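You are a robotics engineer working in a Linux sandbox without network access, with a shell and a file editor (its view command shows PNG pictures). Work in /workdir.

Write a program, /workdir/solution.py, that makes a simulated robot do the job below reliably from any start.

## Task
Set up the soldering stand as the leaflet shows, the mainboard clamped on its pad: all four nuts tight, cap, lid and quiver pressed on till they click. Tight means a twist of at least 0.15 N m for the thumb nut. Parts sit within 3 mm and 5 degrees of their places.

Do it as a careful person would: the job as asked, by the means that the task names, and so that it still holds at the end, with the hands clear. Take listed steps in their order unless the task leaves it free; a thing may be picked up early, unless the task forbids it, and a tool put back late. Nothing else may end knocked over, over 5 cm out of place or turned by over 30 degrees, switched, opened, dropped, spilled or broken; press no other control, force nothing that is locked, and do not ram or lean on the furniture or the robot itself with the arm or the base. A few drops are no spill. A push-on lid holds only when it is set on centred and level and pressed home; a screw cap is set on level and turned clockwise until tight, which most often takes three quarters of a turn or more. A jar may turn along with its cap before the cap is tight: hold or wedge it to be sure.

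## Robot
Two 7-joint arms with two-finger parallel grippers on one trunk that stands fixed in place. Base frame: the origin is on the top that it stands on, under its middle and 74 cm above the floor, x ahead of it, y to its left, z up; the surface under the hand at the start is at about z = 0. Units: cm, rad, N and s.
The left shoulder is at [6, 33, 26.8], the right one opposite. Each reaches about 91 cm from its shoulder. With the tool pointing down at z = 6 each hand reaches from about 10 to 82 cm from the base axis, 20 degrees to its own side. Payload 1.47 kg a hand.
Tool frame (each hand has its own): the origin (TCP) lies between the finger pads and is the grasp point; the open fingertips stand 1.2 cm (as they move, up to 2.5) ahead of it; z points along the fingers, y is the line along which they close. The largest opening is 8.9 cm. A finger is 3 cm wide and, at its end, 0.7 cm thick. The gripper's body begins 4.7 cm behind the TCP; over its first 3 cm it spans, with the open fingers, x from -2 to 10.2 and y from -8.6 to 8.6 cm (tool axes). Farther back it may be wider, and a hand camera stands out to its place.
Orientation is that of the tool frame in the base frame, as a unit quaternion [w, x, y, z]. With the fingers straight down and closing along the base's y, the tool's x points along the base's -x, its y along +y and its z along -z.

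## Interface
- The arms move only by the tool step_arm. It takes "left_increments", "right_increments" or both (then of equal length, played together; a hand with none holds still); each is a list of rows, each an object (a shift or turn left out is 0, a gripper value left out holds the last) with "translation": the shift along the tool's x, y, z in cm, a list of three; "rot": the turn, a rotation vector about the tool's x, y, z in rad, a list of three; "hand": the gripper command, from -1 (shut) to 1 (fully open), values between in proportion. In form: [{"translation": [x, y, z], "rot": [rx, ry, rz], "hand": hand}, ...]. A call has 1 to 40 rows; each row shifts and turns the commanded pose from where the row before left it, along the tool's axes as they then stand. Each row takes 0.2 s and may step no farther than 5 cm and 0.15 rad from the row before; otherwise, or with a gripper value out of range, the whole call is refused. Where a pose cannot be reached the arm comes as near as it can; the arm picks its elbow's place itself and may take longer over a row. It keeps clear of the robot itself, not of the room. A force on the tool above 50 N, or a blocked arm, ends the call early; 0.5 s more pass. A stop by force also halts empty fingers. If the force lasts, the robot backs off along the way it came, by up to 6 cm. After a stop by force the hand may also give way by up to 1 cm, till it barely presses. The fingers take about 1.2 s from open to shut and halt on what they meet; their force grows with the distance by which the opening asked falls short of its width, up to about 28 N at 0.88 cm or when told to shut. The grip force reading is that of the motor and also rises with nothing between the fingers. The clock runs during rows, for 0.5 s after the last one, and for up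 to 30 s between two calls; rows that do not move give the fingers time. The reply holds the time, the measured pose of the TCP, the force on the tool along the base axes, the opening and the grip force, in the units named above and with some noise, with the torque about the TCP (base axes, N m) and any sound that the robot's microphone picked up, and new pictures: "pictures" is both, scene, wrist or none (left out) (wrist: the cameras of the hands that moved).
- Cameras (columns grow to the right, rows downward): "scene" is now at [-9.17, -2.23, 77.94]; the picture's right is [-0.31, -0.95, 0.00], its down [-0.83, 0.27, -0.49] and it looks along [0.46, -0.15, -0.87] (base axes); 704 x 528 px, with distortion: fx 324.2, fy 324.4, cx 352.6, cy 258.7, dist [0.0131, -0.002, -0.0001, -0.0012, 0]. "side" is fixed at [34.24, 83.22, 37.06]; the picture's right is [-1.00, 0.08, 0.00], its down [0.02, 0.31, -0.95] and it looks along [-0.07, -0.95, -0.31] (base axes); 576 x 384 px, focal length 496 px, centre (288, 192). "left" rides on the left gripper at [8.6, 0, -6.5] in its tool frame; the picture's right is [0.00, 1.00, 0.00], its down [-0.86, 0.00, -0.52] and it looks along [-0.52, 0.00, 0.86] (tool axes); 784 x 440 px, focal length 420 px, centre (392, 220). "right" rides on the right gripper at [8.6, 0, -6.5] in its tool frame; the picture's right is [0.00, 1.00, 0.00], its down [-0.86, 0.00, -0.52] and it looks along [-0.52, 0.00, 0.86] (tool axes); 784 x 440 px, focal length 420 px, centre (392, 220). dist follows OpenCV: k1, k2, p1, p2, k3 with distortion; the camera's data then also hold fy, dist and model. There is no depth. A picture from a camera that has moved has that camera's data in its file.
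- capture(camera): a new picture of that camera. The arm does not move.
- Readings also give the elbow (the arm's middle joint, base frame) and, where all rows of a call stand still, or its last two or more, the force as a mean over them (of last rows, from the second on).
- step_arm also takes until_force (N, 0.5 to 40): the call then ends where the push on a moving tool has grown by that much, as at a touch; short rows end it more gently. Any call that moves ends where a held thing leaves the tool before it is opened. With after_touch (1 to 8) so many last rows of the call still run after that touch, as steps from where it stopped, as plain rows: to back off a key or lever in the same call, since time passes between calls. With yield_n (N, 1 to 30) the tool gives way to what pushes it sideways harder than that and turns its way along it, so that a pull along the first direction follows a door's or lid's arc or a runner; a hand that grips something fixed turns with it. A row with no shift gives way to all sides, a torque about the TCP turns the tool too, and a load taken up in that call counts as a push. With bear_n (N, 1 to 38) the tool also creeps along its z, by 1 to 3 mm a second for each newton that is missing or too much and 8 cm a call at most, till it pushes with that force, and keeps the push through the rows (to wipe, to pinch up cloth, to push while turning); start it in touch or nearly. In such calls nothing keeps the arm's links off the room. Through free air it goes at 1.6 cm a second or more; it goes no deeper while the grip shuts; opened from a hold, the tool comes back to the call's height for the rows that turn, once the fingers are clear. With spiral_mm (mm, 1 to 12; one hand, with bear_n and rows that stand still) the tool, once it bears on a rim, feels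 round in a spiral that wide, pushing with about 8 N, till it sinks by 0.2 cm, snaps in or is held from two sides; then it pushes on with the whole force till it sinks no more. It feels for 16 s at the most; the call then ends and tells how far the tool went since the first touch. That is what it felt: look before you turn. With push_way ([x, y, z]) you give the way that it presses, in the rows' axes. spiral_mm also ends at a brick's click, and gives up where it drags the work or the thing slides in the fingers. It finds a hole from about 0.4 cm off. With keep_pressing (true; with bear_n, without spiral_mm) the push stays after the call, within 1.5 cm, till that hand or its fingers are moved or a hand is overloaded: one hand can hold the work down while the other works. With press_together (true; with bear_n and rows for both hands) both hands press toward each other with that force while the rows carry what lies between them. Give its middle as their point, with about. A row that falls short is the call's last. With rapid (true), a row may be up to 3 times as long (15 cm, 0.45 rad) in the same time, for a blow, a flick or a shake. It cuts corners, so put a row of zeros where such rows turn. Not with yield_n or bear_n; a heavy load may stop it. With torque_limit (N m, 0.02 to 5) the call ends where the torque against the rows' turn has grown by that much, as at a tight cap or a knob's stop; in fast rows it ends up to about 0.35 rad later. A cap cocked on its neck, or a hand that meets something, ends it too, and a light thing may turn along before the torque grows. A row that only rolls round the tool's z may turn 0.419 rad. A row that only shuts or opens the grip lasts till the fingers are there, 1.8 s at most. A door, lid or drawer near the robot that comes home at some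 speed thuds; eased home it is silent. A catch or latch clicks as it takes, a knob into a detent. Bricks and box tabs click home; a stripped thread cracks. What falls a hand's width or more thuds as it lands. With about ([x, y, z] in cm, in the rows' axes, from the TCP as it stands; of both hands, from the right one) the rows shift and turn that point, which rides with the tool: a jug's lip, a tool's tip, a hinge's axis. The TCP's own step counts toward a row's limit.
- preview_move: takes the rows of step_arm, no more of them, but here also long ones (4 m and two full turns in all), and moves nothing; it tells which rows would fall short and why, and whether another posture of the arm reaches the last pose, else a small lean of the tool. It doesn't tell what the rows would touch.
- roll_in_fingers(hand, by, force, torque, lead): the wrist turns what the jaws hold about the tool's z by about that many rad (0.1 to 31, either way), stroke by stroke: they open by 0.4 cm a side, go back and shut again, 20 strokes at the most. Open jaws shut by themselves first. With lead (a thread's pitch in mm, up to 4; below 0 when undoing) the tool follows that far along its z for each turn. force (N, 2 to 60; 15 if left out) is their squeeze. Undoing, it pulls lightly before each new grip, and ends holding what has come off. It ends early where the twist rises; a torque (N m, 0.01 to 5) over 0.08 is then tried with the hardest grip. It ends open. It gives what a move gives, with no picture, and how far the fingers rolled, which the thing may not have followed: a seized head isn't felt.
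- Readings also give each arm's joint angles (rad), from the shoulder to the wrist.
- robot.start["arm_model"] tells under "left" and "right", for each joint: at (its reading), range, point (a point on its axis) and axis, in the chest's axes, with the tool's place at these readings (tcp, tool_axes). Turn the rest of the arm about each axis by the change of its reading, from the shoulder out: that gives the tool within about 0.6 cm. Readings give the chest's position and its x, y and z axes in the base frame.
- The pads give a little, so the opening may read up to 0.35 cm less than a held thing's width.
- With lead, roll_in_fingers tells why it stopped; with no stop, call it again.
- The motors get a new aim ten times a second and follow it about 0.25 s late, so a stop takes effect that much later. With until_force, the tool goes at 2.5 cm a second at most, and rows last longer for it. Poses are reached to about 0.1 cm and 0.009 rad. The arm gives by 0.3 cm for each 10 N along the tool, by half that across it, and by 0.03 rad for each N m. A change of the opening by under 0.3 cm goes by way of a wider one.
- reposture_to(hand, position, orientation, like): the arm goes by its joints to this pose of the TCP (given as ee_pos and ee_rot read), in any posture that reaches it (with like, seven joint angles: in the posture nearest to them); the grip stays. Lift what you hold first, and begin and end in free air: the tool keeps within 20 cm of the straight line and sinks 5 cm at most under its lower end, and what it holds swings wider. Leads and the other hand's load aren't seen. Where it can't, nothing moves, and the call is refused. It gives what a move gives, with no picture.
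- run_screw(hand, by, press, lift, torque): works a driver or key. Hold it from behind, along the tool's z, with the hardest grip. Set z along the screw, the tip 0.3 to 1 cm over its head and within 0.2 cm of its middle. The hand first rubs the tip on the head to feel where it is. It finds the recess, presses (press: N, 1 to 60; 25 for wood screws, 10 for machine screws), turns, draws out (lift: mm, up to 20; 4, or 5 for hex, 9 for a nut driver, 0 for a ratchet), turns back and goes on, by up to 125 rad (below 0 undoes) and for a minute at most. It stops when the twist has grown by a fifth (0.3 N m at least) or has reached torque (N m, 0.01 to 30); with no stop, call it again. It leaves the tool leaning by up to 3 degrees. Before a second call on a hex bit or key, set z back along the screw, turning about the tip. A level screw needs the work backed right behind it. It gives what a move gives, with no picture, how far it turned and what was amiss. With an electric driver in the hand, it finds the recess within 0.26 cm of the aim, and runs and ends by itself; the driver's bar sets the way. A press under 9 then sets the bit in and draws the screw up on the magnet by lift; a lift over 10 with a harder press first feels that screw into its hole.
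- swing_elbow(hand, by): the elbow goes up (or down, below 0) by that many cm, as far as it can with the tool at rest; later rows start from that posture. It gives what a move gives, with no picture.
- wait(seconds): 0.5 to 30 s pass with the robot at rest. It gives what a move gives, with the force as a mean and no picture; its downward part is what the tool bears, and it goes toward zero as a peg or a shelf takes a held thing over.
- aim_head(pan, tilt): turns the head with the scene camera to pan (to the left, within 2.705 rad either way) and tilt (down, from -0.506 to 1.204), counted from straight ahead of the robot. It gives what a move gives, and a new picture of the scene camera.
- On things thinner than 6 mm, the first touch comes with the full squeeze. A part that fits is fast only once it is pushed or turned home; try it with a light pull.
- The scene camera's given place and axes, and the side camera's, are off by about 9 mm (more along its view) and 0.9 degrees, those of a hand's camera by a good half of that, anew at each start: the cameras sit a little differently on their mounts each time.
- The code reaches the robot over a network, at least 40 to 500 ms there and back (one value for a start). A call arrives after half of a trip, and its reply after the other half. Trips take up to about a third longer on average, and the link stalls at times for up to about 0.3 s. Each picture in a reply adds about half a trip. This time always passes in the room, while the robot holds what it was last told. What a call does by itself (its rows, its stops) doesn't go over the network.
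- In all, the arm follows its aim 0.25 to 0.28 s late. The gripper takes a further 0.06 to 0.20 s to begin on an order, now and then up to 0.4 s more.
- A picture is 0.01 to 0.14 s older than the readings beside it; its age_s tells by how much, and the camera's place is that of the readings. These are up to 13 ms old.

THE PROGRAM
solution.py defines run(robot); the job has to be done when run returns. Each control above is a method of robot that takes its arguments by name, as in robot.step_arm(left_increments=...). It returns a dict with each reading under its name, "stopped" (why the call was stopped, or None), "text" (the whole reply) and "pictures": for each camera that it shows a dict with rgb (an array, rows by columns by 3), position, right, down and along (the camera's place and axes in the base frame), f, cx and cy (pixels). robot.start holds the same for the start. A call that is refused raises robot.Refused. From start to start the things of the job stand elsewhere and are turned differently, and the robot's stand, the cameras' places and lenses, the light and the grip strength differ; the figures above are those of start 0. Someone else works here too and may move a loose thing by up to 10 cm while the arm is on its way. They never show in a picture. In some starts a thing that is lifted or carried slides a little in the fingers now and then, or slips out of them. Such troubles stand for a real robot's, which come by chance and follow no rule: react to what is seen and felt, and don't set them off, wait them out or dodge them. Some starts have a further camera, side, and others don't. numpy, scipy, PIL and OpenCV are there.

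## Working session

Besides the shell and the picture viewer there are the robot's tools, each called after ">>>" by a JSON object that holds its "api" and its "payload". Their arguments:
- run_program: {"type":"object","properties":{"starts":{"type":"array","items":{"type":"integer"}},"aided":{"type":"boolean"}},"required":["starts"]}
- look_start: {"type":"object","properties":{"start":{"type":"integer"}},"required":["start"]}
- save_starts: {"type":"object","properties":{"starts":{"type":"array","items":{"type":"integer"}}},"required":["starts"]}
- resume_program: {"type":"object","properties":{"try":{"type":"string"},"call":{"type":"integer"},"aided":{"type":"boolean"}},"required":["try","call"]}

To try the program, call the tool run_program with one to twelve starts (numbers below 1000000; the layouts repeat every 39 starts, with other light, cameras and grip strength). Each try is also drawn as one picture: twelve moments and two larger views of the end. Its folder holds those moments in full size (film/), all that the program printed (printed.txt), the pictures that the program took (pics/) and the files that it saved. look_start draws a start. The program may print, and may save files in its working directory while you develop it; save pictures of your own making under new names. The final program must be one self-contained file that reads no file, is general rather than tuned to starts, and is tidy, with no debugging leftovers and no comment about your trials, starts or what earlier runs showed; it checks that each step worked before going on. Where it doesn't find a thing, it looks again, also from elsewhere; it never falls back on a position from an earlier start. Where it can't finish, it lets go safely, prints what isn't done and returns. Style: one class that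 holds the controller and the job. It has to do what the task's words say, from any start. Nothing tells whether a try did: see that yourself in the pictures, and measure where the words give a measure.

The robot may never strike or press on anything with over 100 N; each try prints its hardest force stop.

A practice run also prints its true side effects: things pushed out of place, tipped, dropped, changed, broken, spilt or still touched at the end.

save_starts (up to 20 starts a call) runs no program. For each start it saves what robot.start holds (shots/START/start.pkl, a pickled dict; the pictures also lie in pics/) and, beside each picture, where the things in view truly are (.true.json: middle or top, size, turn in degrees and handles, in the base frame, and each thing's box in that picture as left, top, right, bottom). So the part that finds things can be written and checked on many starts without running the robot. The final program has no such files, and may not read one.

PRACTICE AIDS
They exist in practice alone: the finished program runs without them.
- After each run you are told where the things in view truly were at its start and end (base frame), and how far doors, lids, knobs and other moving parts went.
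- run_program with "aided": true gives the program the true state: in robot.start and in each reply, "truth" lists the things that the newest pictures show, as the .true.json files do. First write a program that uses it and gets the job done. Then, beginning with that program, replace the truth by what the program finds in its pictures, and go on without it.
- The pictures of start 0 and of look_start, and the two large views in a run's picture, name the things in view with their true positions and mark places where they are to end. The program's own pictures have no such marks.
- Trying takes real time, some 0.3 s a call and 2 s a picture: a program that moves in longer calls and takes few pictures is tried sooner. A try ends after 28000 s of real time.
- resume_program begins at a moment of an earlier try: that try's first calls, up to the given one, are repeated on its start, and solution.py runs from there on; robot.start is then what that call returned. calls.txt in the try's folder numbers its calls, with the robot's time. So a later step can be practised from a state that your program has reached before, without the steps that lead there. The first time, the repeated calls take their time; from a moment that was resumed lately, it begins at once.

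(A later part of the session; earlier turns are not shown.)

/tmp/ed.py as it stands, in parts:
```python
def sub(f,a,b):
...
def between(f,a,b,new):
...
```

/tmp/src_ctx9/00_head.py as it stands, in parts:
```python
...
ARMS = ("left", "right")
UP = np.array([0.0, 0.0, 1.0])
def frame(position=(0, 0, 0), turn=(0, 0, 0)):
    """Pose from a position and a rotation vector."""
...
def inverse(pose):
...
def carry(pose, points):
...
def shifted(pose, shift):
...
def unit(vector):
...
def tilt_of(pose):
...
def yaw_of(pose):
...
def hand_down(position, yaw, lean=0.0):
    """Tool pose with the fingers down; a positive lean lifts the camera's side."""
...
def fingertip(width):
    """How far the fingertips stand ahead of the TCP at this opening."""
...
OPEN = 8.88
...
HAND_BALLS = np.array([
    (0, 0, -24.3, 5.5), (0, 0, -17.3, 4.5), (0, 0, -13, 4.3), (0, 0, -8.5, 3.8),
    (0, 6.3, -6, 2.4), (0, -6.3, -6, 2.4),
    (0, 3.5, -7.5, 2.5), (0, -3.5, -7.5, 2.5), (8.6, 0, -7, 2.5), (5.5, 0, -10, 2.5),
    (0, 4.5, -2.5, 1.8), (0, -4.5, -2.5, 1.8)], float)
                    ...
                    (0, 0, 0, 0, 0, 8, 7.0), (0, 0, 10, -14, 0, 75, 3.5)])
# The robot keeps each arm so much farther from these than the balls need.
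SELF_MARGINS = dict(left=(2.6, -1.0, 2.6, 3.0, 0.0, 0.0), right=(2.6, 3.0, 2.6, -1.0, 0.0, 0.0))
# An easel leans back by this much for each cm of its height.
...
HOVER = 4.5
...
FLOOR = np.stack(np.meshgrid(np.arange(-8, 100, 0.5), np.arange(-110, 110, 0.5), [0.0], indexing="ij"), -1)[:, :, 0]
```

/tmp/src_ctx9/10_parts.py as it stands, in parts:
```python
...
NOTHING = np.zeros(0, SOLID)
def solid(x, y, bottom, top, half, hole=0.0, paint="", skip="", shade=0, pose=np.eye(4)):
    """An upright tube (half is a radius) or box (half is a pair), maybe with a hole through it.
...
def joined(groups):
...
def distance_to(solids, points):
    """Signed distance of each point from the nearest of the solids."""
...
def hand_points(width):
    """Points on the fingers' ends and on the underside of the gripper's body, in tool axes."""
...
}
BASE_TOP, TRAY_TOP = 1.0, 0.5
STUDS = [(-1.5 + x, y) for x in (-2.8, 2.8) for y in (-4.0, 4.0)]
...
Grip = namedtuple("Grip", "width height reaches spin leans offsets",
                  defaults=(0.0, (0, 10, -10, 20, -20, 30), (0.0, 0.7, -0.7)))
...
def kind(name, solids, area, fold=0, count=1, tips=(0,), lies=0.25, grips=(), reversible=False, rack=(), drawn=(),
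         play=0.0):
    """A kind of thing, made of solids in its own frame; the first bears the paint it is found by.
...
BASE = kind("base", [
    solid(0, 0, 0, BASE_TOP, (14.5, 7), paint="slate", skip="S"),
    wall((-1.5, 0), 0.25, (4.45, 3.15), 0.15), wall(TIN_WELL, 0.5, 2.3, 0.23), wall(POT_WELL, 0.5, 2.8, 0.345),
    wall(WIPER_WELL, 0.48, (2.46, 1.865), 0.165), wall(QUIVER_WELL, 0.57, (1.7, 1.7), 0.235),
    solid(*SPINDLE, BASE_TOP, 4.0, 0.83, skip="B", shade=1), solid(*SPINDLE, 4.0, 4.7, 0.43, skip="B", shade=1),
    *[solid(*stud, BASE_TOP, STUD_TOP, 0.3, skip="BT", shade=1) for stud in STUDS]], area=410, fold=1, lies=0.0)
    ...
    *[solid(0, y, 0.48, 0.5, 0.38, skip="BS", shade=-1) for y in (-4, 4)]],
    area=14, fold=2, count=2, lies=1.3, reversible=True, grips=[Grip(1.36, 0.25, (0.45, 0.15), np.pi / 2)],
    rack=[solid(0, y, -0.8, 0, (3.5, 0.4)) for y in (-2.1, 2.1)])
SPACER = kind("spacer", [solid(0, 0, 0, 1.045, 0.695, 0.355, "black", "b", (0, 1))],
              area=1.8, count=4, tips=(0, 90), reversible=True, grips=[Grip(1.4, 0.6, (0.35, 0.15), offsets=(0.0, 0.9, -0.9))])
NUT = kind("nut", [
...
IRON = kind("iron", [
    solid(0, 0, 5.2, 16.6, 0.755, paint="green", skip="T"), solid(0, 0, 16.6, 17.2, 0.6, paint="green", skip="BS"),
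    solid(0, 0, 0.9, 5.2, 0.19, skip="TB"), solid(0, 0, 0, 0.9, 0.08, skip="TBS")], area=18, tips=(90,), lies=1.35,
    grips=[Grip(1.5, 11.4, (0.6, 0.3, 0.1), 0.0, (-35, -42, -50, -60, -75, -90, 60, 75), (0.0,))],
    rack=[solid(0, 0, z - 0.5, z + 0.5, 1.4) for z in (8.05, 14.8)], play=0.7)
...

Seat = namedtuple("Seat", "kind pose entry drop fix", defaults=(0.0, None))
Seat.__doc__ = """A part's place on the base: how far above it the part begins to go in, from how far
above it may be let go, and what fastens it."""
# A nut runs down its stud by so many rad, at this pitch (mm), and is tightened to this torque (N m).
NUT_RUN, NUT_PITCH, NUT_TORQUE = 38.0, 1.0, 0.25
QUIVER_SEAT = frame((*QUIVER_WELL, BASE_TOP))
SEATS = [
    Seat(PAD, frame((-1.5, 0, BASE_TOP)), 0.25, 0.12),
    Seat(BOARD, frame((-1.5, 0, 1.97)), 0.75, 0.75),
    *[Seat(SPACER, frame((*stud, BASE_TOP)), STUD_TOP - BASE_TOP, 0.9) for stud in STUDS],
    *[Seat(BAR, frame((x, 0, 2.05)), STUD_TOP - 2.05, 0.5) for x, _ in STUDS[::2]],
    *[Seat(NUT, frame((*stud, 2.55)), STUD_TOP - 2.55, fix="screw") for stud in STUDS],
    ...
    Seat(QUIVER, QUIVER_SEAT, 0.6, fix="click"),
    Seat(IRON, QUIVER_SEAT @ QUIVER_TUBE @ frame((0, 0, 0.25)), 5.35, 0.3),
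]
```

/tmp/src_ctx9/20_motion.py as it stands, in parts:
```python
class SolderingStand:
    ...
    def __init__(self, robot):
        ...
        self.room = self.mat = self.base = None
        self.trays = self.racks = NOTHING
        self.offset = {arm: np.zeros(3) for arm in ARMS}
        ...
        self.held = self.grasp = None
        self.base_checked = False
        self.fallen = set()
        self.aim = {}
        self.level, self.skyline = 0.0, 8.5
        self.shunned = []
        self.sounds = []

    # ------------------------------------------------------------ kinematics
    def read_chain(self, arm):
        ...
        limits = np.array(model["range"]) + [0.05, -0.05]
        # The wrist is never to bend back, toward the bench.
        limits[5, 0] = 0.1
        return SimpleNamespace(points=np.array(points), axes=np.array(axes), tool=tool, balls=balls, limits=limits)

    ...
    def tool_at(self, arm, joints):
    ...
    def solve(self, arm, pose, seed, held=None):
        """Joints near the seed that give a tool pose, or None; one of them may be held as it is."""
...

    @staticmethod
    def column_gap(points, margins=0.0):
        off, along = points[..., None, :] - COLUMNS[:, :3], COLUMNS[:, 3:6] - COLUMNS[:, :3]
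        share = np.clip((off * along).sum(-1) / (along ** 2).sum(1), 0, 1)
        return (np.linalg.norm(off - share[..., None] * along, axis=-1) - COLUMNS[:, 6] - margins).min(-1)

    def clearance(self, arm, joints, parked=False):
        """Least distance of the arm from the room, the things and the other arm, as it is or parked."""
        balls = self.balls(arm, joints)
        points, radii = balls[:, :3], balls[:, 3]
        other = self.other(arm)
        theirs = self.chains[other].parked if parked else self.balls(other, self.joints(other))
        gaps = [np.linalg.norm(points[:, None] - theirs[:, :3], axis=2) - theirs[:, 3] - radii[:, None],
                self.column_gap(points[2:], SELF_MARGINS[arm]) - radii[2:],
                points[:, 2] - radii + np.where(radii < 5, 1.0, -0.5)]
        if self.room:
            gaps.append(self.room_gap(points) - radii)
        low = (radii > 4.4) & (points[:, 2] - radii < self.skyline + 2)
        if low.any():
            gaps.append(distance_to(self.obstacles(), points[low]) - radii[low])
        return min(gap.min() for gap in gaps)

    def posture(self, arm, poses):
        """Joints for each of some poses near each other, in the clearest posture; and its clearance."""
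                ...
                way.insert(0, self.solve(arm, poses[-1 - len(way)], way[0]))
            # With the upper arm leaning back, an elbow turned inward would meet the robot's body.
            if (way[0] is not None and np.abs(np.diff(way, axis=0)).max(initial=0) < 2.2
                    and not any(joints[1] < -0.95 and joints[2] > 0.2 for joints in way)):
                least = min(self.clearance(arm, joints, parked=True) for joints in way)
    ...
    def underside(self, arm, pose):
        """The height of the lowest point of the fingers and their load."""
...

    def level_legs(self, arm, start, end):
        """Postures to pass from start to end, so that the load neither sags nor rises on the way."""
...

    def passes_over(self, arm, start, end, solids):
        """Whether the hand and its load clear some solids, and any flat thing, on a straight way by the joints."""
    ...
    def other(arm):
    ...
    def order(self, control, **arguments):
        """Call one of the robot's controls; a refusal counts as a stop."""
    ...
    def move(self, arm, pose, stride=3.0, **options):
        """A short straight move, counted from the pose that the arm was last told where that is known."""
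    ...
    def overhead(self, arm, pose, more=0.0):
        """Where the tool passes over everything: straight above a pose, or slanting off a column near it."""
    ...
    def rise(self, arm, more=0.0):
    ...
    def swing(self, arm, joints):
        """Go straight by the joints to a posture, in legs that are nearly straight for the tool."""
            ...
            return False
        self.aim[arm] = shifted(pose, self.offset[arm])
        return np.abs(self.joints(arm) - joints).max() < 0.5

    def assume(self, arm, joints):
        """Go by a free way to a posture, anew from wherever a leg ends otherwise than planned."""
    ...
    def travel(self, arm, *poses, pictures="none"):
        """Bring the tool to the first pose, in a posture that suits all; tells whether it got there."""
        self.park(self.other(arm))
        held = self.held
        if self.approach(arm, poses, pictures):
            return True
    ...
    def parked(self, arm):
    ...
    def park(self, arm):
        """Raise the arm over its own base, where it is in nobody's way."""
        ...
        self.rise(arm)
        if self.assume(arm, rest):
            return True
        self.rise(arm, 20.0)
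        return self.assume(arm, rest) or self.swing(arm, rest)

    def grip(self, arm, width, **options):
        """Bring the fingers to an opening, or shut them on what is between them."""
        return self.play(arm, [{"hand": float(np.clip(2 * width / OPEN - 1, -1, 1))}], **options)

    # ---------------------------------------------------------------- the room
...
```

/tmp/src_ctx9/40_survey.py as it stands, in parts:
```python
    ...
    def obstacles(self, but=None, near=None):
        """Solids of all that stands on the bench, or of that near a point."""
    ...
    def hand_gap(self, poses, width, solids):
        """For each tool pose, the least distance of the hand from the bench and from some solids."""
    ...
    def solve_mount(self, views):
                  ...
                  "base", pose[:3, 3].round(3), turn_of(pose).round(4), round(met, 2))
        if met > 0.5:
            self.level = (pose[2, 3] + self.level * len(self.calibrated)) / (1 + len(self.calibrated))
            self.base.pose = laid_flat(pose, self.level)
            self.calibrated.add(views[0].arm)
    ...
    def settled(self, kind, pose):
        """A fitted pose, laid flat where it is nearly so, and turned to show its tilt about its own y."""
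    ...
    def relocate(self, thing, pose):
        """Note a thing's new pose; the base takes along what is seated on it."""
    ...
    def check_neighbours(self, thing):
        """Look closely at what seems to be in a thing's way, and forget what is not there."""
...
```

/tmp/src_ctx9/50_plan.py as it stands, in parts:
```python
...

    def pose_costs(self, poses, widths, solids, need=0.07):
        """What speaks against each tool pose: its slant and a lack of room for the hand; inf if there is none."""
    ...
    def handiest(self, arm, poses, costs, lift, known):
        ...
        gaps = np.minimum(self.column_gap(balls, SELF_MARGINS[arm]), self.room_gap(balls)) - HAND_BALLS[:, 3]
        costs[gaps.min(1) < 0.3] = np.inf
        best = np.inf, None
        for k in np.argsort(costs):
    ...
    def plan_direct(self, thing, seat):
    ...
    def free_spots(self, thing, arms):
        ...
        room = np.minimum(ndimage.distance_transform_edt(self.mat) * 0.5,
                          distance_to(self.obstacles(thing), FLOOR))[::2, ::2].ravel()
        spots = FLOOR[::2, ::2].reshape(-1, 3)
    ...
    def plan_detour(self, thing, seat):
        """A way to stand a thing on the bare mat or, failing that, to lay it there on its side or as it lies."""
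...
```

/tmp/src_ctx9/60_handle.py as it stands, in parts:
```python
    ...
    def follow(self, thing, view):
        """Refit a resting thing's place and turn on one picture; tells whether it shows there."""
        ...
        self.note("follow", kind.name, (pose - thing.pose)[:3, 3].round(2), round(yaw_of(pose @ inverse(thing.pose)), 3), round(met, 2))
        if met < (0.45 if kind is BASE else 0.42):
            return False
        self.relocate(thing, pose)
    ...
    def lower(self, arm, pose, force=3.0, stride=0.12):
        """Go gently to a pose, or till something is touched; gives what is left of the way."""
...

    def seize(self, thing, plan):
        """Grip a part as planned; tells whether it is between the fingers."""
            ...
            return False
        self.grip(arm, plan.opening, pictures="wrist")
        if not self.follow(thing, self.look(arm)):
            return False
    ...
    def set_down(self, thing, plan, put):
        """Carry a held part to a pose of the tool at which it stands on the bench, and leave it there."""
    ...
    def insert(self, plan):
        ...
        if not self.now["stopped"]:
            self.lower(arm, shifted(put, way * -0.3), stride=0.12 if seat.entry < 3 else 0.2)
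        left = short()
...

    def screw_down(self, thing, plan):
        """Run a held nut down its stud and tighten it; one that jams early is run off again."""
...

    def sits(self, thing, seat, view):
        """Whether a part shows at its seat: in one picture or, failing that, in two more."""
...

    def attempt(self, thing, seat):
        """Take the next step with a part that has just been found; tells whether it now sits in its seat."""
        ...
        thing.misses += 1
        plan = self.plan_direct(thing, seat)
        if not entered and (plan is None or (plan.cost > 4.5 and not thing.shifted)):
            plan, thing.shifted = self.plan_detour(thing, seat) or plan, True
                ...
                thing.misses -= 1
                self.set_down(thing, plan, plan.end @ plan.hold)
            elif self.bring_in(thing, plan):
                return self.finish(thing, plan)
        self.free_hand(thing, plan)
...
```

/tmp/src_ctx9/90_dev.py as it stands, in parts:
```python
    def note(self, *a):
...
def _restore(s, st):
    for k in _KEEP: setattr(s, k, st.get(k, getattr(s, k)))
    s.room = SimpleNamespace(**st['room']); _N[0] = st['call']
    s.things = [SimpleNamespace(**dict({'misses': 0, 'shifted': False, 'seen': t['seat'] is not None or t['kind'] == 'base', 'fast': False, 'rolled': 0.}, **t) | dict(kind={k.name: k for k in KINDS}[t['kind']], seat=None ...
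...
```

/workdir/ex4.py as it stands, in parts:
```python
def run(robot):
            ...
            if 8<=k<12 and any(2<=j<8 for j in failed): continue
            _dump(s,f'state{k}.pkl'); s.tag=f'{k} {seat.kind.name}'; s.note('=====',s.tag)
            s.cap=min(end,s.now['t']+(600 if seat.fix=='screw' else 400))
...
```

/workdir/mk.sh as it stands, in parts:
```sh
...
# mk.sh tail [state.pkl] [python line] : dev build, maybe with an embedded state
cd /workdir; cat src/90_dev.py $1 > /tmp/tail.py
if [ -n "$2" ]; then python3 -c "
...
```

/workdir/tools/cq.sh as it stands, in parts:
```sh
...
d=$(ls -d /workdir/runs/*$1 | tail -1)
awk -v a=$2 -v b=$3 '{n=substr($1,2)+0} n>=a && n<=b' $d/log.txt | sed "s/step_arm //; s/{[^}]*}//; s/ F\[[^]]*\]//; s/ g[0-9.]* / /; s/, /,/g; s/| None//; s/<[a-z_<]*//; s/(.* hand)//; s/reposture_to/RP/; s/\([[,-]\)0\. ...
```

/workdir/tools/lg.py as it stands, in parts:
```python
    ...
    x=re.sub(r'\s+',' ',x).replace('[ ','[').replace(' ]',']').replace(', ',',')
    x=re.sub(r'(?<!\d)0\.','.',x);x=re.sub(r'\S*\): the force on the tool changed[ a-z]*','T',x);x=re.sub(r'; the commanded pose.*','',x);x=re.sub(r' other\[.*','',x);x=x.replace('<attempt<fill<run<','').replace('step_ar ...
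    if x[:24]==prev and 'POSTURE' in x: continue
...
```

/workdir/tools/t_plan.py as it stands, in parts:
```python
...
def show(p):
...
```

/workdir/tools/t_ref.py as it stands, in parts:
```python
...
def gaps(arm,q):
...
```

```bash
cd /workdir/tools; cat > /tmp/e1.py <<'E'
from ed import *
H,P,M,S,N,L='../src/00_head.py','../src/10_parts.py','../src/20_motion.py','../src/40_survey.py','../src/60_handle.py','../src/50_plan.py'
sub(H,"left=(2.6, -1.0, 2.6, 3.0, 0.0, 0.0), right=(2.6, 3.0, 2.6, -1.0, 0.0, 0.0))","left=(2.6, -1.0, 2.6, 4.5, 0.0, 0.0), right=(2.6, 4.5, 2.6, -1.0, 0.0, 0.0))\nARM_MARGIN = 4.0")
sub(M,"- theirs[:, 3] - radii[:, None],","- theirs[:, 3] - radii[:, None] - ARM_MARGIN,\n                self.column_gap(points[-len(HAND_BALLS):], OWN_SHOULDER[arm]) - HAND_BALLS[:, 3],") if False else None
sub(M,"gaps = [np.linalg.norm(points[:, None] - theirs[:, :3], axis=2) - theirs[:, 3] - radii[:, None],\n                self.column_gap(points[2:], SELF_MARGINS[arm]) - radii[2:],",
 "gaps = [np.linalg.norm(points[:, None] - theirs[:, :3], axis=2) - theirs[:, 3] - radii[:, None] - ARM_MARGIN,\n                self.column_gap(points[2:], SELF_MARGINS[arm]) - radii[2:],\n                self.column_gap(points[-len(HAND_BALLS):], 1.0) - HAND_BALLS[:, 3],")
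sub(M,"""        # The wrist is never to bend back, toward the bench.
        limits[5, 0] = 0.1""","""        # The wrist is never to bend back, toward the bench, nor to fold up on the forearm.
        limits[5] = 0.1, 2.75""")
sub(M,"""            # With the upper arm leaning back, an elbow turned inward would meet the robot's body.
            if (way[0] is not None and np.abs(np.diff(way, axis=0)).max(initial=0) < 2.2
                    and not any(joints[1] < -0.95 and joints[2] > 0.2 for joints in way)):""",
"""            if way[0] is not None and np.abs(np.diff(way, axis=0)).max(initial=0) < 2.2 and not any(map(self.cramped, way)):""")
sub(M,"    def posture(self, arm, poses):",'''    @staticmethod
    def cramped(joints):
        """Whether the arm, leaning back or folded up with its elbow turned inward, would meet the robot's body."""
        _, back, swivel, fold = joints[:4]
        return (back < -0.95 and swivel > 0.2) or (swivel > -0.3 and fold > 3.06 - 0.1 * max(swivel, 0.0))

    def posture(self, arm, poses):''')
between(M,"    def level_legs(self","    def passes_over",'''    def level_legs(self, arm, start, end, splits=4):
        """Postures to pass from start to end, so that the load neither sags nor rises on the way."""
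        middle = (start + end) / 2
        sag = np.dot([self.underside(arm, self.tool_at(arm, q)) for q in (start, middle, end)], [0.5, -1, 0.5])
        if -1.5 < sag < 0.7 or np.abs(end - start).max() < 0.2 or not splits:
            return [end]
        levelled = self.solve(arm, shifted(self.tool_at(arm, middle), UP * sag), middle)
        if levelled is None or np.abs(levelled - middle).max() > 1.0:
            return [end]
        return self.level_legs(arm, start, levelled, splits - 1) + self.level_legs(arm, levelled, end, splits - 1)

''')
sub(M,"        self.aim = {}\n        self.level,","        self.aim = {}\n        self.trail = {arm: [] for arm in ARMS}\n        self.level,")
sub(M,"self.trays = self.racks = NOTHING","self.trays, self.racks = NOTHING, FEET")
sub(M,"""        self.aim[arm] = shifted(pose, self.offset[arm])
""","""        self.aim[arm] = shifted(pose, self.offset[arm])
        self.trail[arm] = [] if self.parked(arm) else self.trail[arm] + [start, self.joints(arm)]
""")
sub(M,"""        if self.assume(arm, rest):
            return True
        self.rise(arm, 20.0)
        return self.assume(arm, rest) or self.swing(arm, rest)
""","""        if self.assume(arm, rest):
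            return True
        # Where no new way is open, the arm backs out along the one it came by.
        for joints in self.trail[arm][:-9:-1]:
            if np.abs(joints - self.joints(arm)).max() > 0.1 and self.swing(arm, joints) and self.assume(arm, rest):
                return True
        self.rise(arm, 20.0)
        return self.assume(arm, rest)
""")
sub(M,"        self.park(self.other(arm))\n        held = self.held\n","        self.park(self.other(arm))\n        held = self.held\n")
sub(P,"BASE_TOP, TRAY_TOP = 1.0, 0.5","FEET = joined(solid(6, y, 0, 15, 7.85) for y in (33, -33))\nBASE_TOP, TRAY_TOP = 1.0, 0.5")
sub(P,"grips=[Grip(1.4, 0.6, (0.35, 0.15), offsets=(0.0, 0.9, -0.9))])","\n              grips=[Grip(1.4, 0.6, (0.35, 0.15, 0.03), 0.0, (0, 10, -10, 15, -15, 20, -20, 30), (0.0, 0.35, -0.35, 0.9, -0.9))])")
sub(P,"reversible=True, \n","reversible=True,\n")
sub(P,"Grip(1.5, 11.4, (0.6, 0.3, 0.1),","Grip(1.5, 11.4, (0.6, 0.3, 0.1, -0.2, -0.45),")
between(L,"    @staticmethod\n    def holds(","    def pose_costs",'''    @staticmethod
    def holds(kind, any_way):
        """Ways to hold a part, best first: their cost, the grip's width and the tool's pose in the part's frame."""
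        found = []
        for rank, grip in enumerate(kind.grips):
            leans, offsets, reaches = grip.leans, grip.offsets, grip.reaches
            if any_way:
                leans, offsets = {*range(-180, 180, 10), *leans}, {0.0, 0.7, -0.7, 1.1, -1.1, *offsets}
                reaches = sorted({*reaches, 0.4, 0.7}, reverse=True)
            fingers = hand_points(grip.width + 0.4) + UP * (fingertip(grip.width) - fingertip(grip.width + 0.4))
            for lean, offset, reach in product(leans, offsets, reaches):
                hold = (hand_down(UP * grip.height, grip.spin, np.radians(lean))
                        @ frame((-offset, 0, reach - fingertip(grip.width))))
                cost = 0.4 * abs(offset) + (1.5 if any_way else 4.5) * (reaches[0] - reach) + 0.15 * rank
                cost += 2.0 * (grip.width > OPEN - 1.0)
                if distance_to(kind.solids, carry(hold, fingers)).min() > 0:
                    found.append((cost + (0 if any_way else 0.15 * leans.index(lean)), grip.width, hold))
        return sorted(found, key=lambda entry: entry[0])

''')
sub(L,"        costs[gaps.min(1) < 0.3] = np.inf\n","        costs += np.where(gaps.min(1) < 0.3, np.inf, 0.6 * np.maximum(0, 2.6 - gaps.min(1)))\n")
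# base sighting
sub(N,"""        if met < (0.45 if kind is BASE else 0.42):
            return False""","""        still = np.abs(pose - thing.pose)[:3, 3].max() < 0.12 and abs(yaw_of(pose @ inverse(thing.pose))) < 0.01
        if met < (0.42 if kind is not BASE else 0.3 if still else 0.45):
            return False""")
sub(N,"""        if met > 0.5:
            self.relocate(self.base, pose)
""","""        self.base.seen = met > 0.5
        if self.base.seen:
            self.relocate(self.base, pose)
""")
sub(N,"""        self.base_checked = False
        for _ in range(8):""","""        self.base_checked = False
        # Past the iron the hand's camera sees little of the base, so the base is looked at beforehand.
        self.base.seen &= seat.kind is not IRON
        for _ in range(8):""")
sub(N,"""            self.lower(arm, shifted(put, way * -0.3), stride=0.12 if seat.entry < 3 else 0.2)""",
"""            self.lower(arm, shifted(put, way * seat.stop), stride=0.12 if seat.entry < 3 else 0.2)""")
sub(P,'''Seat = namedtuple("Seat", "kind pose entry drop fix", defaults=(0.0, None))
Seat.__doc__ = """A part's place on the base: how far above it the part begins to go in, from how far
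above it may be let go, and what fastens it."""''','''Seat = namedtuple("Seat", "kind pose entry drop fix stop", defaults=(0.0, None, -0.3))
Seat.__doc__ = """A part's place on the base: how far above it the part begins to go in, from how far
above it may be let go, what fastens it, and how far above it the hand stops if it feels nothing."""''')
sub(P,"frame((0, 0, 0.25)), 5.35, 0.3),","frame((0, 0, 0.25)), 5.35, 0.9, stop=0.55),")
sub(P,"    Seat(IRON,","    # The iron slides the last bit by itself: pressed in, it would lever the quiver off.\n    Seat(IRON,")
# rolling
between(N,"    def screw_down(","    def sits(",'''    def roll_room(self, arm, way):
        """How far the hand can roll one way about its axis, and whether it is the last joint that then stops it."""
        joints, turned = self.joints(arm), 0.0
        pose, need = self.tool_at(arm, joints), min(0.0, self.clearance(arm, joints) - 0.5)
        while turned < 2 * np.pi:
            ahead = self.solve(arm, pose @ frame(turn=UP * way * (turned + 0.1)), joints)
            if ahead is None or self.cramped(ahead) > self.cramped(joints) or self.clearance(arm, ahead) < need:
                break
            if abs(ahead[6]) > max(2.9, abs(joints[6])):
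                return turned, True
            joints, turned = ahead, turned + 0.1
        return turned, False

    def roll(self, plan, by, **options):
        """Turn a nut in the fingers; gives how far.  An arm that lacks room for full strokes makes one short one."""
        arm, way = plan.arm, np.sign(by)
        (ahead, free), (back, _) = self.roll_room(arm, way), self.roll_room(arm, -way)
        self.note("   room", round(ahead, 1), free, round(back, 1), self.joints(arm).round(2))
        if not free or ahead + back < 2.8:
            if ahead < 1.0:
                back = min(back, SHORT_STROKE - ahead)
                self.grip(arm, plan.width + 0.8)
                self.move(arm, self.pose(arm) @ frame(turn=-UP * way * back))
                ahead += back
            by = way * np.clip(ahead, 0.1, SHORT_STROKE)
        self.order("roll_in_fingers", hand=arm, by=float(by), lead=float(way * NUT_PITCH), **options)
        return abs(self.now.get("fingers rolled", 0.0))

    def screw_down(self, thing, plan):
        """Run a held nut down its stud and tighten it; one that jams early is run off again."""
        rolled, stops = 0.0, 0
        while stops < 2 and rolled < 2 * NUT_RUN:
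            stroke = self.roll(plan, 31.0, force=15.0, torque=NUT_TORQUE)
            tight = "twist" in (self.now["stopped"] or "")
            self.note("   rolled", stroke, (self.pose(plan.arm) - plan.end @ plan.hold)[:3, 3].round(2), self.now["stopped"], self.now.get("heard") or "")
            if not tight and (self.now["stopped"] or stroke < 0.5):
                return False
            rolled, thing.rolled = rolled + stroke, thing.rolled + stroke
            stops = stops + 1 if tight and (stops == 0 or stroke < 1.5) else int(tight)
        jammed = stops > 0 and thing.rolled < 0.6 * NUT_RUN
        while jammed and thing.rolled > 0:
            thing.rolled = max(0.0, thing.rolled - max(0.5, self.roll(plan, -12.0, force=25.0)))
        return stops > 0 and not jammed

''')
sub(P,"NUT_RUN, NUT_PITCH, NUT_TORQUE = 38.0, 1.0, 0.25\n","NUT_RUN, NUT_PITCH, NUT_TORQUE = 38.0, 1.0, 0.25\nSHORT_STROKE = 2.3\n")
# quick replanning
between(N,'    def seize(self','        self.grip(arm, plan.opening, pictures="wrist")\n        if not self.follow(thing','''    def hover_over(self, thing, plan):
        """Bring the hand over a part, ready to take it as planned; tells whether it got there."""
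        pick = plan.start @ plan.hold
        plan.way = unit(UP - pick[:3, 1] * pick[2, 1])
        return self.travel(plan.arm, shifted(pick, plan.way * HOVER), pick)

    def seize(self, thing, plan):
        """Grip a part from above it; tells whether it is between the fingers."""
        arm, thing.pose, pick = plan.arm, plan.start, plan.start @ plan.hold
''')
between(N,"        plan = self.plan_direct(thing, seat)\n","        self.sounds = []\n        if entered",'''        plan = self.set_out(thing, seat, entered)
        if plan is None or not self.seize(thing, plan):
            return False
''')
sub(N,"    def attempt(self",'''    def set_out(self, thing, seat, entered):
        """Bring a hand over a part by the best plan that the arm turns out to manage; gives the plan, or None."""
        for _ in range(4):
            plan = self.plan_direct(thing, seat)
            if not entered and (plan is None or (plan.cost > 4.5 and not thing.shifted)):
                plan, thing.shifted = self.plan_detour(thing, seat) or plan, True
            self.note("plan", seat.kind.name, *(() if plan is None else (plan.arm, 'direct' if plan.seat else 'detour', round(plan.cost, 2), inverse(plan.hold)[:3, 3].round(2), 'lean', round(np.degrees(np.pi - tilt_of(plan.hold))), 'slants', [round(np.degrees(np.pi - tilt_of(p @ plan.hold))) for p in (plan.start, plan.end)], 'to', plan.end[:3, 3].round(1), round(np.degrees(tilt_of(plan.end))), 'entered' * bool(entered))))
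            if plan is None:
                self.check_neighbours(thing)
            if plan is None or self.hover_over(thing, plan):
                return plan
        return None

    def attempt(self''')
sub(N,"""                self.set_down(thing, plan, plan.end @ plan.hold)
""","""                self.set_down(thing, plan, plan.end @ plan.hold)
                self.tried.append(plan.end)
""") if False else None
E
python3 /tmp/e1.py; cat ed.py; cd ..; ./mk.sh ex4.py; grep -n "def hover_over" -B1 -A16 src/60_handle.py; cat tools/t_rec.py; cat tools/t_plan.py
```

```text
def sub(f,a,b):
    f='/workdir/src/'+f
    t=open(f).read();assert t.count(a)==1,(f,a,t.count(a));open(f,'w').write(t.replace(a,b))
def between(f,a,b,new):
    f='/workdir/src/'+f
    t=open(f).read();assert t.count(a)==1,(f,a,t.count(a));i=t.index(a);j=t.index(b,i+len(a)) if b else len(t);open(f,'w').write(t[:i]+new+t[j:])
60-
61:    def hover_over(self, thing, plan):
62-        """Bring the hand over a part, ready to take it as planned; tells whether it got there."""
63-        pick = plan.start @ plan.hold
64-        plan.way = unit(UP - pick[:3, 1] * pick[2, 1])
65-        return self.travel(plan.arm, shifted(pick, plan.way * HOVER), pick)
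66-
67-    def seize(self, thing, plan):
68-        """Grip a part from above it; tells whether it is between the fingers."""
69-        arm, thing.pose, pick = plan.arm, plan.start, plan.start @ plan.hold
70-        self.grip(arm, plan.opening, pictures="wrist")
71-        if not self.follow(thing, self.look(arm)):
72-            return False
73-        if not self.close_on(thing, plan):
74-            self.shunned.append((arm, pick))
75-            self.let_go(arm, plan.opening, plan.way)
76-            return False
77-        view = self.look(arm)
from t_plan import *
# t_rec.py layout kind tip x y [yaws]
def chain(s,t,seat):
    out=[]
    for _ in range(4):
        t0=time.time();p=s.plan_direct(t,seat) or s.plan_detour(t,seat);dt=time.time()-t0
        out.append(f"t{np.degrees(tilt_of(t.pose)):.0f} {show(p)} w{p.width if p else 0} {dt:.0f}s")
        if p is None or p.seat: break
        up=max((p.end[:3,:3]@r[2,:3] for r in t.kind.rests),key=lambda w:w[2]);e=s.rocked(t.kind,p.end)[0]
        t.pose=s.settled(t.kind,shifted(e,-UP*carry(e,t.kind.hull)[:,2].min()))
    return out
def case(s,name,tip,x,y,yaw):
    k=KIND[name];seat=[q for q in SEATS if q.kind is k][0];t=max([t for t in s.things if t.kind is k],key=lambda t:t.score);old=t.pose
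    r=frame(turn=UP*np.radians(yaw))@frame(turn=np.radians(np.r_[tip,0,0][:3]))
    r=shifted(r,np.r_[np.array([x,y])-carry(r,k.middle)[:2],-carry(r,k.hull)[:,2].min()]);t.pose=s.settled(k,r)
    print(name,tip,(x,y),yaw,'|',' -> '.join(chain(s,t,seat)),flush=True);t.pose=old
if __name__=='__main__':
    s=stock(int(sys.argv[1]))
    for a in eval(sys.argv[2]): case(s,*a)
from vis import *
import pickle
def stock(n):
    s,V=survey(n);s.note=lambda *a:None;s.level=0.
    f=f'/workdir/tools/stock_{n}.pkl'
    if not os.path.exists(f):
        s.mat=np.zeros(FLOOR.shape[:2],bool);room=s.room;s.map_mat(V);s.things=s.find(BASE,V,NOTHING,1);s.base=s.things[0];s.base.pose=laid_flat(s.base.pose,0);s.take_stock(V)
        solution._dump(s,f)
    solution._restore(s,load(f));s.calibrated=set(ARMS)
    for t in s.things[1:]:
        lo=carry(t.pose,t.kind.hull)[:,2].min();lev=t.kind.lies if len(t.kind.rack) else s.level_under(s.middle(t))
        if tilt_of(t.pose)<.2 or t.kind.reversible and tilt_of(t.pose)>2.9: t.pose=laid_flat(t.pose,lev-t.kind.hull[:,2].min())
        else: t.pose=s.settled(t.kind,shifted(t.pose,UP*(lev-lo)))
    return s
def show(p):
    return 'NONE' if p is None else f"{p.arm[0]} c{p.cost:.1f} sl{[round(np.degrees(np.pi-tilt_of(q@p.hold))) for q in (p.start,p.end)]}"+('' if p.seat else f" DETOUR off{inverse(p.hold)[:3,3].round(1)} to{p.end[:2,3].round()} tilt{np.degrees(tilt_of(p.end)):.0f}")
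if __name__=='__main__':
  for n in map(int,sys.argv[1:]):
    s=stock(n);out=[];T=time.time()
    for seat in SEATS:
        c=[t for t in s.things if t.kind is seat.kind and t.seat is None]
        if not c: out.append(f'{seat.kind.name}: MISSING');continue
        t=max(c,key=lambda t:t.score)
        for _ in range(3):
            t0=time.time();p=s.plan_direct(t,seat) or s.plan_detour(t,seat);dt=time.time()-t0
            if p is None or not p.seat or p.cost>1.5 or dt>5: out.append(f"{seat.kind.name}@{s.middle(t)[:2].round()} t{np.degrees(tilt_of(t.pose)):.0f} {show(p)} {dt:.0f}s")
            if p is None or p.seat: break
            t.pose=laid_flat(p.end,0) if tilt_of(p.end)<1 else p.end
        t.pose,t.seat=(p.end if p else s.seat_pose(seat)),seat
    print(n,s.base.pose[:2,3].round(),round(np.degrees(yaw_of(s.base.pose))),f'{time.time()-T:.0f}s','\n   '+'\n   '.join(out),flush=True)
```

```bash
cd /workdir/tools; python3 - <<'E'
from ed import *
sub('20_motion.py',"self.column_gap(points[-len(HAND_BALLS):], 1.0)","self.column_gap(points[-len(HAND_BALLS):], SHOULDER_MARGINS)")
sub('00_head.py',"ARM_MARGIN = 4.0","SHOULDER_MARGINS = (0.0, 1.0, 0.0, 1.0, 0.0, 0.0)\nARM_MARGIN = 4.0")
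sub('00_head.py',"# The robot keeps each arm so much farther from these than the balls need.","# The robot keeps each arm so much farther from these than the balls need; likewise\n# either hand from the shoulders, and one arm from the other.")
sub('50_plan.py',"distance_to(self.obstacles(thing), FLOOR))","distance_to(self.obstacles(None if thing.shifted else thing), FLOOR))")
sub('90_dev.py',"    s.room = SimpleNamespace(**st['room'])","    s.racks = s.racks if (s.racks['height'] == 15).any() else joined([FEET, s.racks])\n    s.room = SimpleNamespace(**st['room'])")
E
cd ..; ./mk.sh ex4.py; cd tools; cat > t_st.py <<'E'
from t_rec import *
# t_st.py run:K[:x,y] ... = plan seat K from a run's state, with 3 shuns
for a in sys.argv[1:]:
    run,k,*xy=a.split(':');s,L,view=replay(run,f'state{k}.pkl');s.note=lambda *a:None;seat=SEATS[int(k)];s.shunned=[]
    c=[t for t in s.things if t.kind is seat.kind and t.seat is None]
    t=min(c,key=lambda t:np.linalg.norm(t.pose[:2,3]-eval(xy[0]))) if xy else max(c,key=lambda t:t.score)
    t.pose=s.settled(t.kind,t.pose);print(a,t.kind.name,t.pose[:3,3].round(1))
    for i in range(3):
        t0=time.time();p=s.plan_direct(t,seat);d=s.plan_detour(t,seat) if p is None or p.cost>4.5 else None
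        print('  ',show(p),p and inverse(p.hold)[:3,3].round(2),'|',show(d),f'{time.time()-t0:.0f}s',flush=True);p=d or p
        if p is None: break
        s.shunned.append((p.arm,p.start@p.hold))
E
(python3 t_st.py 015_start135:17 015_start137:5:15.35,-33.25 015_start137:0 015_start138:18 > /tmp/a.txt 2>&1 &); python3 t_rec.py 28 "[('iron',90,44,-50,0),('iron',90,44,-50,90),('iron',90,30,-60,200),('quiver',79,40,-55,0),('quiver',-90,40,-55,100),('quiver',(0,93),40,-55,30),('spacer',90,40,-55,0),('nut',90,40,-55,0)]"; sleep 20; cat /tmp/a.txt
```

```text
iron 90 (44, -50) 0 | t90 r c4.4 sl[15, 50] w1.5 0s
iron 90 (44, -50) 90 | t90 r c2.1 sl[0, 0] DETOUR off[-10.3   0.    1.9] to[ 41. -67.] tilt90 w1.5 4s -> t90 r c4.8 sl[15, 50] w1.5 0s
iron 90 (30, -60) 200 | t90 r c8.0 sl[15, 50] w1.5 0s
quiver 79 (40, -55) 0 | t79 r c3.2 sl[29, 50] DETOUR off[-2.5  0.   4. ] to[ 49. -69.] tilt0 w1.9 9s -> t0 r c0.7 sl[0, 0] w1.9 0s
quiver -90 (40, -55) 100 | t90 r c3.7 sl[60, 30] DETOUR off[0.9 0.  4.8] to[ 39. -73.] tilt0 w1.9 7s -> t0 r c0.4 sl[0, 0] w1.9 0s
quiver (0, 93) (40, -55) 30 | t93 r c4.0 sl[13, 70] DETOUR off[-1.3 -0.   2.2] to[ 49. -69.] tilt10 w2.75 4s -> t0 r c0.5 sl[0, 0] w1.9 0s
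spacer 90 (40, -55) 0 | t90 r c5.0 sl[0, 70] DETOUR off[-1.3  0.   2.5] to[ 47. -65.] tilt20 w1.4 6s -> t0 r c0.2 sl[0, 0] w1.4 0s
nut 90 (40, -55) 0 | t90 r c4.4 sl[0, 70] DETOUR off[-1.5  0.   2.1] to[ 48. -64.] tilt20 w2.16 3s -> t0 r c0.2 sl[0, 0] w2.16 0s
015_start135:17 lid [  0.7 -24.5   0. ]
   NONE None | r c4.8 sl[60, 60] DETOUR off[-1.6  0.   2.4] to[ 46. -62.] tilt0 5s
   NONE None | r c7.8 sl[60, 60] DETOUR off[-1.6  0.   2.4] to[ 46. -62.] tilt0 5s
   NONE None | r c10.8 sl[60, 60] DETOUR off[-1.6  0.   2.4] to[ 46. -62.] tilt0 5s
015_start137:5:15.35,-33.25 spacer [ 15.3 -33.2   0.1]
   NONE None | r c5.6 sl[70, 70] DETOUR off[-1.7  0.   2.4] to[32. 10.] tilt0 16s
   NONE None | r c8.6 sl[70, 70] DETOUR off[-1.7  0.   2.4] to[32. 10.] tilt0 16s
```

```bash
cd /workdir/tools; cat /tmp/a.txt | tail -9; cat > t_x.py <<'E'
from t_rec import *
def probe(run,k,xy,arm='right'):
    s,L,view=replay(run,f'state{k}.pkl');seat=SEATS[k];s.shunned=[]
    t=min([t for t in s.things if t.kind is seat.kind and t.seat is None],key=lambda t:np.linalg.norm(t.pose[:2,3]-xy));t.pose=s.settled(t.kind,t.pose)
    here=s.obstacles(t,s.middle(t));g=t.kind.grips[0];out=np.arctan2(*(t.pose[:2,3]-(6,-33))[::-1])
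    for lean in (-10,-20,-30,-35):
      for off in (0,.7,-.7):
        row=[]
        for d in (-.5,-.25,0,.25,.5):
            p=hand_down(t.pose[:3,3]+UP*g.height,out+d+np.pi,np.radians(lean))@frame((-off,0,.03-fingertip(g.width)))
            c=s.pose_costs(p[None],(g.width,g.width+.7),here)[0];h=shifted(p,UP*HOVER)
            b=carry(p,HAND_BALLS[:,:3]);gp=(s.column_gap(b,SELF_MARGINS[arm])-HAND_BALLS[:,3]).min()
            w,gap=s.posture(arm,[s.overhead(arm,h),h,p]);w1,gap1=s.posture(arm,[p])
            row.append(f"{s.hand_gap(p,g.width+.7,here)[0]:.2f} c{c:.1f} b{gp:.1f} p{gap:.1f}/{gap1:.1f}".replace('0.','.'))
        print(lean,off,' | '.join(row))
probe('015_start135',17,(0,-24));probe('015_start137',5,(15.35,-33.25))
E
python3 t_x.py
```

```text
   NONE None | r c11.6 sl[70, 70] DETOUR off[-1.7  0.   2.4] to[32. 10.] tilt0 16s
015_start137:0 pad [17.9  2.6  0.1]
   r c0.2 sl[0, 0] [0.   0.   2.32] | NONE 0s
   r c1.2 sl[0, 0] [0.   0.   2.32] | NONE 0s
   l c3.2 sl[10, 10] [-0.8   0.    2.54] | NONE 1s
015_start138:18 quiver [ 17.5 -27.1   1.6]
   NONE None | r c4.0 sl[64, 30] DETOUR off[-0.   0.   3.3] to[12. -8.] tilt0 4s
   NONE None | r c6.2 sl[34, 40] DETOUR off[-0.4  0.   2.8] to[12. -8.] tilt20 4s
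   NONE None | r c7.9 sl[64, 30] DETOUR off[-0.   0.   3.3] to[12. -8.] tilt0 4s
-10 0 -.50 cinf b-.1 p.0/.0 | -.12 cinf b.1 p.0/.0 | .18 c1.2 b.1 p.0/.0 | -.12 cinf b.1 p.0/.0 | -.50 cinf b-.1 p.0/.0
-10 0.7 -1.12 cinf b-.8 p.0/.0 | -.47 cinf b-.6 p.0/.0 | -.47 cinf b-.6 p.0/.0 | -.47 cinf b-.6 p.0/.0 | -1.12 cinf b-.8 p.0/.0
-10 -0.7 .14 c1.3 b.6 p.0/.0 | .31 c.3 b.8 p.0/.0 | .31 c.3 b.8 p.0/.0 | .31 c.3 b.8 p.0/.0 | .14 c1.3 b.6 p.0/.0
-20 0 -.38 cinf b.7 p.0/.0 | .18 cinf b1.8 p.0/1.0 | .18 cinf b1.9 p.0/1.0 | .18 cinf b1.8 p.0/.0 | -.38 cinf b.7 p.0/.0
-20 0.7 -1.03 cinf b.0 p.0/.0 | -.22 cinf b1.1 p.0/.0 | .42 c.5 b1.3 p.0/.0 | -.22 cinf b1.1 p.0/.0 | -1.03 cinf b.0 p.0/.0
-20 -0.7 -.06 cinf b1.3 p.0/.9 | -.06 cinf b2.4 p.0/1.0 | -.06 cinf b2.6 p.0/1.0 | -.06 cinf b2.4 p.0/.0 | -.06 cinf b1.3 p1.0/1.0
-30 0 -.25 cinf b1.4 p1.4/1.4 | -.07 cinf b2.5 p.0/2.5 | -.07 cinf b3.4 p.0/2.8 | -.07 cinf b2.5 p2.5/2.5 | -.25 cinf b1.4 p1.4/1.4
-30 0.7 -.85 cinf b.8 p.8/.8 | -.04 cinf b1.9 p1.9/1.9 | .28 c.8 b2.9 p.1/2.4 | -.04 cinf b1.9 p1.9/1.9 | -.85 cinf b.8 p.8/.8
-30 -0.7 -.42 cinf b2.0 p.0/2.0 | -.42 cinf b2.3 p.0/2.3 | -.42 cinf b4.0 p.0/2.5 | -.42 cinf b3.1 p2.5/2.5 | -.42 cinf b2.0 p2.0/2.0
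-35 0 -.18 cinf b.7 p.7/.7 | -.18 cinf b1.1 p.0/1.1 | -.18 cinf b3.5 p.0/1.8 | -.18 cinf b2.8 p1.8/1.8 | -.18 cinf b1.8 p1.8/1.8
-35 0.7 -.74 cinf b1.2 p1.2/1.2 | .07 cinf b1.6 p1.6/1.6 | .22 c.9 b3.2 p.0/2.2 | .07 cinf b2.3 p2.2/2.2 | -.74 cinf b1.2 p1.2/1.2
-35 -0.7 -.58 cinf b.1 p.0/.1 | -.58 cinf b.6 p.0/.6 | -.58 cinf b3.1 p.0/1.4 | -.58 cinf b3.4 p1.4/1.4 | -.58 cinf b2.3 p1.4/1.4
-10 0 -.63 cinf b-.7 p.0/.0 | -.30 cinf b-.5 p.0/.0 | -.30 cinf b-.5 p.0/.0 | -.30 cinf b-.5 p.0/.0 | -.63 cinf b-.7 p.0/.0
-10 0.7 -1.11 cinf b-1.4 p.0/.0 | -.98 cinf b-1.2 p.0/.0 | -.64 cinf b-1.2 p.0/.0 | -.98 cinf b-1.2 p.0/.0 | -1.11 cinf b-1.4 p.0/.0
-10 -0.7 -.42 cinf b-.0 p.0/.0 | -.03 cinf b.1 p.0/.0 | .19 c.8 b.2 p.0/.0 | -.03 cinf b.1 p.0/.0 | -.42 cinf b-.0 p.0/.0
-20 0 -.57 cinf b.2 p.0/.0 | -.23 cinf b1.2 p.0/.0 | .06 cinf b1.4 p1.0/1.0 | -.23 cinf b1.2 p.8/.9 | -.57 cinf b.2 p.0/.0
-20 0.7 -1.18 cinf b-.5 p.0/.0 | -.89 cinf b.6 p.0/.0 | -.54 cinf b.7 p.0/.0 | -.89 cinf b.6 p.0/.0 | -1.18 cinf b-.5 p.0/.0
-20 -0.7 -.18 cinf b.8 p.8/.8 | -.18 cinf b1.9 p.9/.9 | -.18 cinf b2.0 p1.0/1.0 | -.18 cinf b1.9 p1.0/1.0 | -.18 cinf b.8 p.8/.8
-30 0 -.48 cinf b1.0 p1.0/1.0 | -.17 cinf b2.0 p2.0/2.0 | -.17 cinf b2.9 p2.4/2.4 | -.17 cinf b2.0 p2.0/2.0 | -.48 cinf b1.0 p1.0/1.0
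-30 0.7 -1.04 cinf b.4 p.4/.4 | -.73 cinf b1.4 p1.4/1.4 | -.39 cinf b2.4 p1.9/1.9 | -.73 cinf b1.4 p1.4/1.4 | -1.04 cinf b.4 p.4/.4
-30 -0.7 -.52 cinf b1.6 p1.6/1.6 | -.52 cinf b2.6 p2.6/2.6 | -.52 cinf b3.5 p2.7/2.7 | -.52 cinf b2.6 p2.6/2.6 | -.52 cinf b1.6 p1.6/1.6
-35 0 -.41 cinf b1.3 p1.3/1.3 | -.33 cinf b2.4 p2.0/2.0 | -.33 cinf b3.3 p2.0/2.0 | -.33 cinf b2.4 p2.0/2.0 | -.41 cinf b1.3 p1.3/1.3
-35 0.7 -.94 cinf b.8 p.8/.8 | -.63 cinf b1.8 p1.8/1.8 | -.29 cinf b2.7 p2.4/2.4 | -.63 cinf b1.8 p1.8/1.8 | -.94 cinf b.8 p.8/.8
-35 -0.7 -.68 cinf b1.9 p1.6/1.6 | -.68 cinf b2.9 p1.6/1.6 | -.68 cinf b3.8 p1.6/1.6 | -.68 cinf b2.9 p1.6/1.6 | -.68 cinf b1.9 p1.6/1.6
```

```bash
cd /workdir; python3 tools/lg.py 015_start137 631 1000 "plan|ODD" 30 | cut -c1-200 | sed 's/approached as far as the arm can//;s/hand out of reach//;s/the arm would meet//;s/approach<travel<seize<attemp None//'; awk -F'[# ]' '$2>290 && $2<408' runs/015_start137/log.txt | grep "close_on\|would meet" | sed 's/0\././g;s/, /,/g;s/step_arm //;s/<seize<attem[<a-z]*//;s/| None.*row \([0-9]*\):/ row\1/' | cut -c1-170
```

```text
653#298 plan spacer left detour 3.71 [1.4 . 2.69] lean 30 slants [30,30] to [33. 9. .1] 0 
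674#303 ODD  left ,: row 3 (row 3:  the robot's body; short by 1.3 cm and .0 rad)
697#311 plan spacer right detour 5.33 [-1.62 . 2.47] lean 60 slants [60,60] to [32. 10. .1] 0 
720#315 ODD  right ,: row 4 (row 4:  the robot's body; short by 1.3 cm and .0 rad)
742#323 plan spacer right detour 6.23 [-1.62 . 2.47] lean 60 slants [60,60] to [32. 10. .1] 0 
766#327 ODD  right ,: row 4 (row 4:  the robot's body; short by .9 cm and .0 rad)
775#332 ODD let_go<seize<attempt<fill<ru stopped in row 4 (right hand): the arm was blocked (hand on the robot's body)
794#340 plan spacer left detour 6.3 [-1.62 . 2.47] lean 60 slants [60,60] to [33. 9. .1] 0 
844#358 plan spacer right detour 7.14 [-1.62 . 2.47] lean 60 slants [60,60] to [32. 10. .1] 0 
864#363 ODD lower<close_on<seize<attempt stopped in row 2 (right hand): the arm was blocked (arm near the robot's body)
866#365 ODD let_go<seize<attempt<fill<ru None right ,: row 4 (row 4:  the robot's body; short by 1.0 cm and .0 rad) stops so far: 2
886#374 plan spacer left detour 7.63 [1.4 . 2.69] lean 30 slants [30,30] to [33. 9. .1] 0 
909#379 ODD  left ,: row 3 (row 3:  the robot's body; short by 1.4 cm and .0 rad) stops so far: 2
933#387 plan spacer right detour 8.36 [1.4 . 2.69] lean 30 slants [30,30] to [32. 10. .1] 0 
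977#402 plan spacer left detour 9.67 [-1.66 . 2.32] lean 70 slants [70,70] to [33. 9. .1] 0 
998#407 ODD  left ,: row 4 (row 4:  the robot's body; short by 2.1 cm and .0 rad) stops so far: 2
#303 t674.5 l n3 approach<travel {} -> [16.42,-33.35,8.61] F[-.2,-.5,.1] w8.89 g.1 q[1.25,.88,.01,1.2,.56,1.15,1.26]  row3 the arm would meet the robot's body; short by 1
#315 t719.5 r n4 approach<travel {} -> [17.41,-32.56,8.21] F[-1.0,-.4,.1] w8.83 g.0 q[1.66,.29,-1.26,2.66,.04,1.43,2.84]  row4 the arm would meet the robot's body; short 
#327 t765.7 r n4 approach<travel {} -> [16.97,-33.98,7.76] F[-.1,-.6,.4] w8.83 g.0 q[-1.68,.31,1.25,2.67,-.08,1.42,-2.83]  row4 the arm would meet the robot's body; short
#329 t77.2 r n8 lower<close_on {'until_force': 4.0} -> [16.44,-33.66,4.06] F[2.8,-.6,.8] w2.88 g.0 q[-1.52,.48,1.04,2.67,-.22,1.31,-2.73] | None | 
#330 t773.0 r n12 lower<close_on {'until_force': 3.0} -> [16.52,-33.59,3.43] F[1.2,.2,1.7] w2.84 g.2 q[-1.5,.51,1.01,2.66,-.24,1.29,-2.71] | row 10 (right hand): TOUCH (h
#332 t775.3 r n5 let_go {} -> [16.61,-33.71,5.03] F[2.4,.7,.8] w2.84 g.0 q[-1.56,.43,1.1,2.67,-.18,1.33,-2.76] | row 4 (right hand): the arm was blocked (hand on the robo
#347 t818.6 l n7 lower<close_on {'until_force': 4.0} -> [17.01,-32.8,6.8] F[1.0,.2,1.6] w2.79 g.1 q[1.1,1.12,-.0,1.03,1.02,1.46,-2.17] | row 3 (left hand): TOUCH (hand on
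#363 t863.7 r n7 lower<close_on {'until_force': 4.0} -> [16.75,-33.29,7.19] F[-.6,.3,-.6] w2.82 g.0 q[-1.36,.5,1.27,2.63,-.34,1.5,-2.75] | row 2 (right hand): the arm was
#365 t866.2 r n5 let_go {} -> [16.71,-33.38,9.7] F[.0,.1,.4] w2.82 g.0 q[-1.52,.47,1.45,2.63,-.3,1.58,-2.77]  row4 the arm would meet the robot's body; short by 1.0 cm an
#379 t909.4 l n3 approach<travel {} -> [16.17,-33.11,8.58] F[.1,.3,.0] w8.82 g.1 q[1.23,.88,.04,1.21,.55,1.15,1.26]  row3 the arm would meet the robot's body; short by 1.
#392 t954.3 r n7 lower<close_on {'until_force': 4.0} -> [16.29,-33.16,7.69] F[1.5,1.0,.7] w2.85 g.1 q[-.02,-.61,.0,3.04,.0,1.22,-.01] | row 2 (right hand): TOUCH (hand on
#407 t998.0 l n4 approach<travel {} -> [17.89,-31.96,8.43] F[.6,.4,-.1] w8.82 g.1 q[1.08,.78,.03,1.68,1.57,1.09,-2.41]  row4 the arm would meet the robot's body; short by
```

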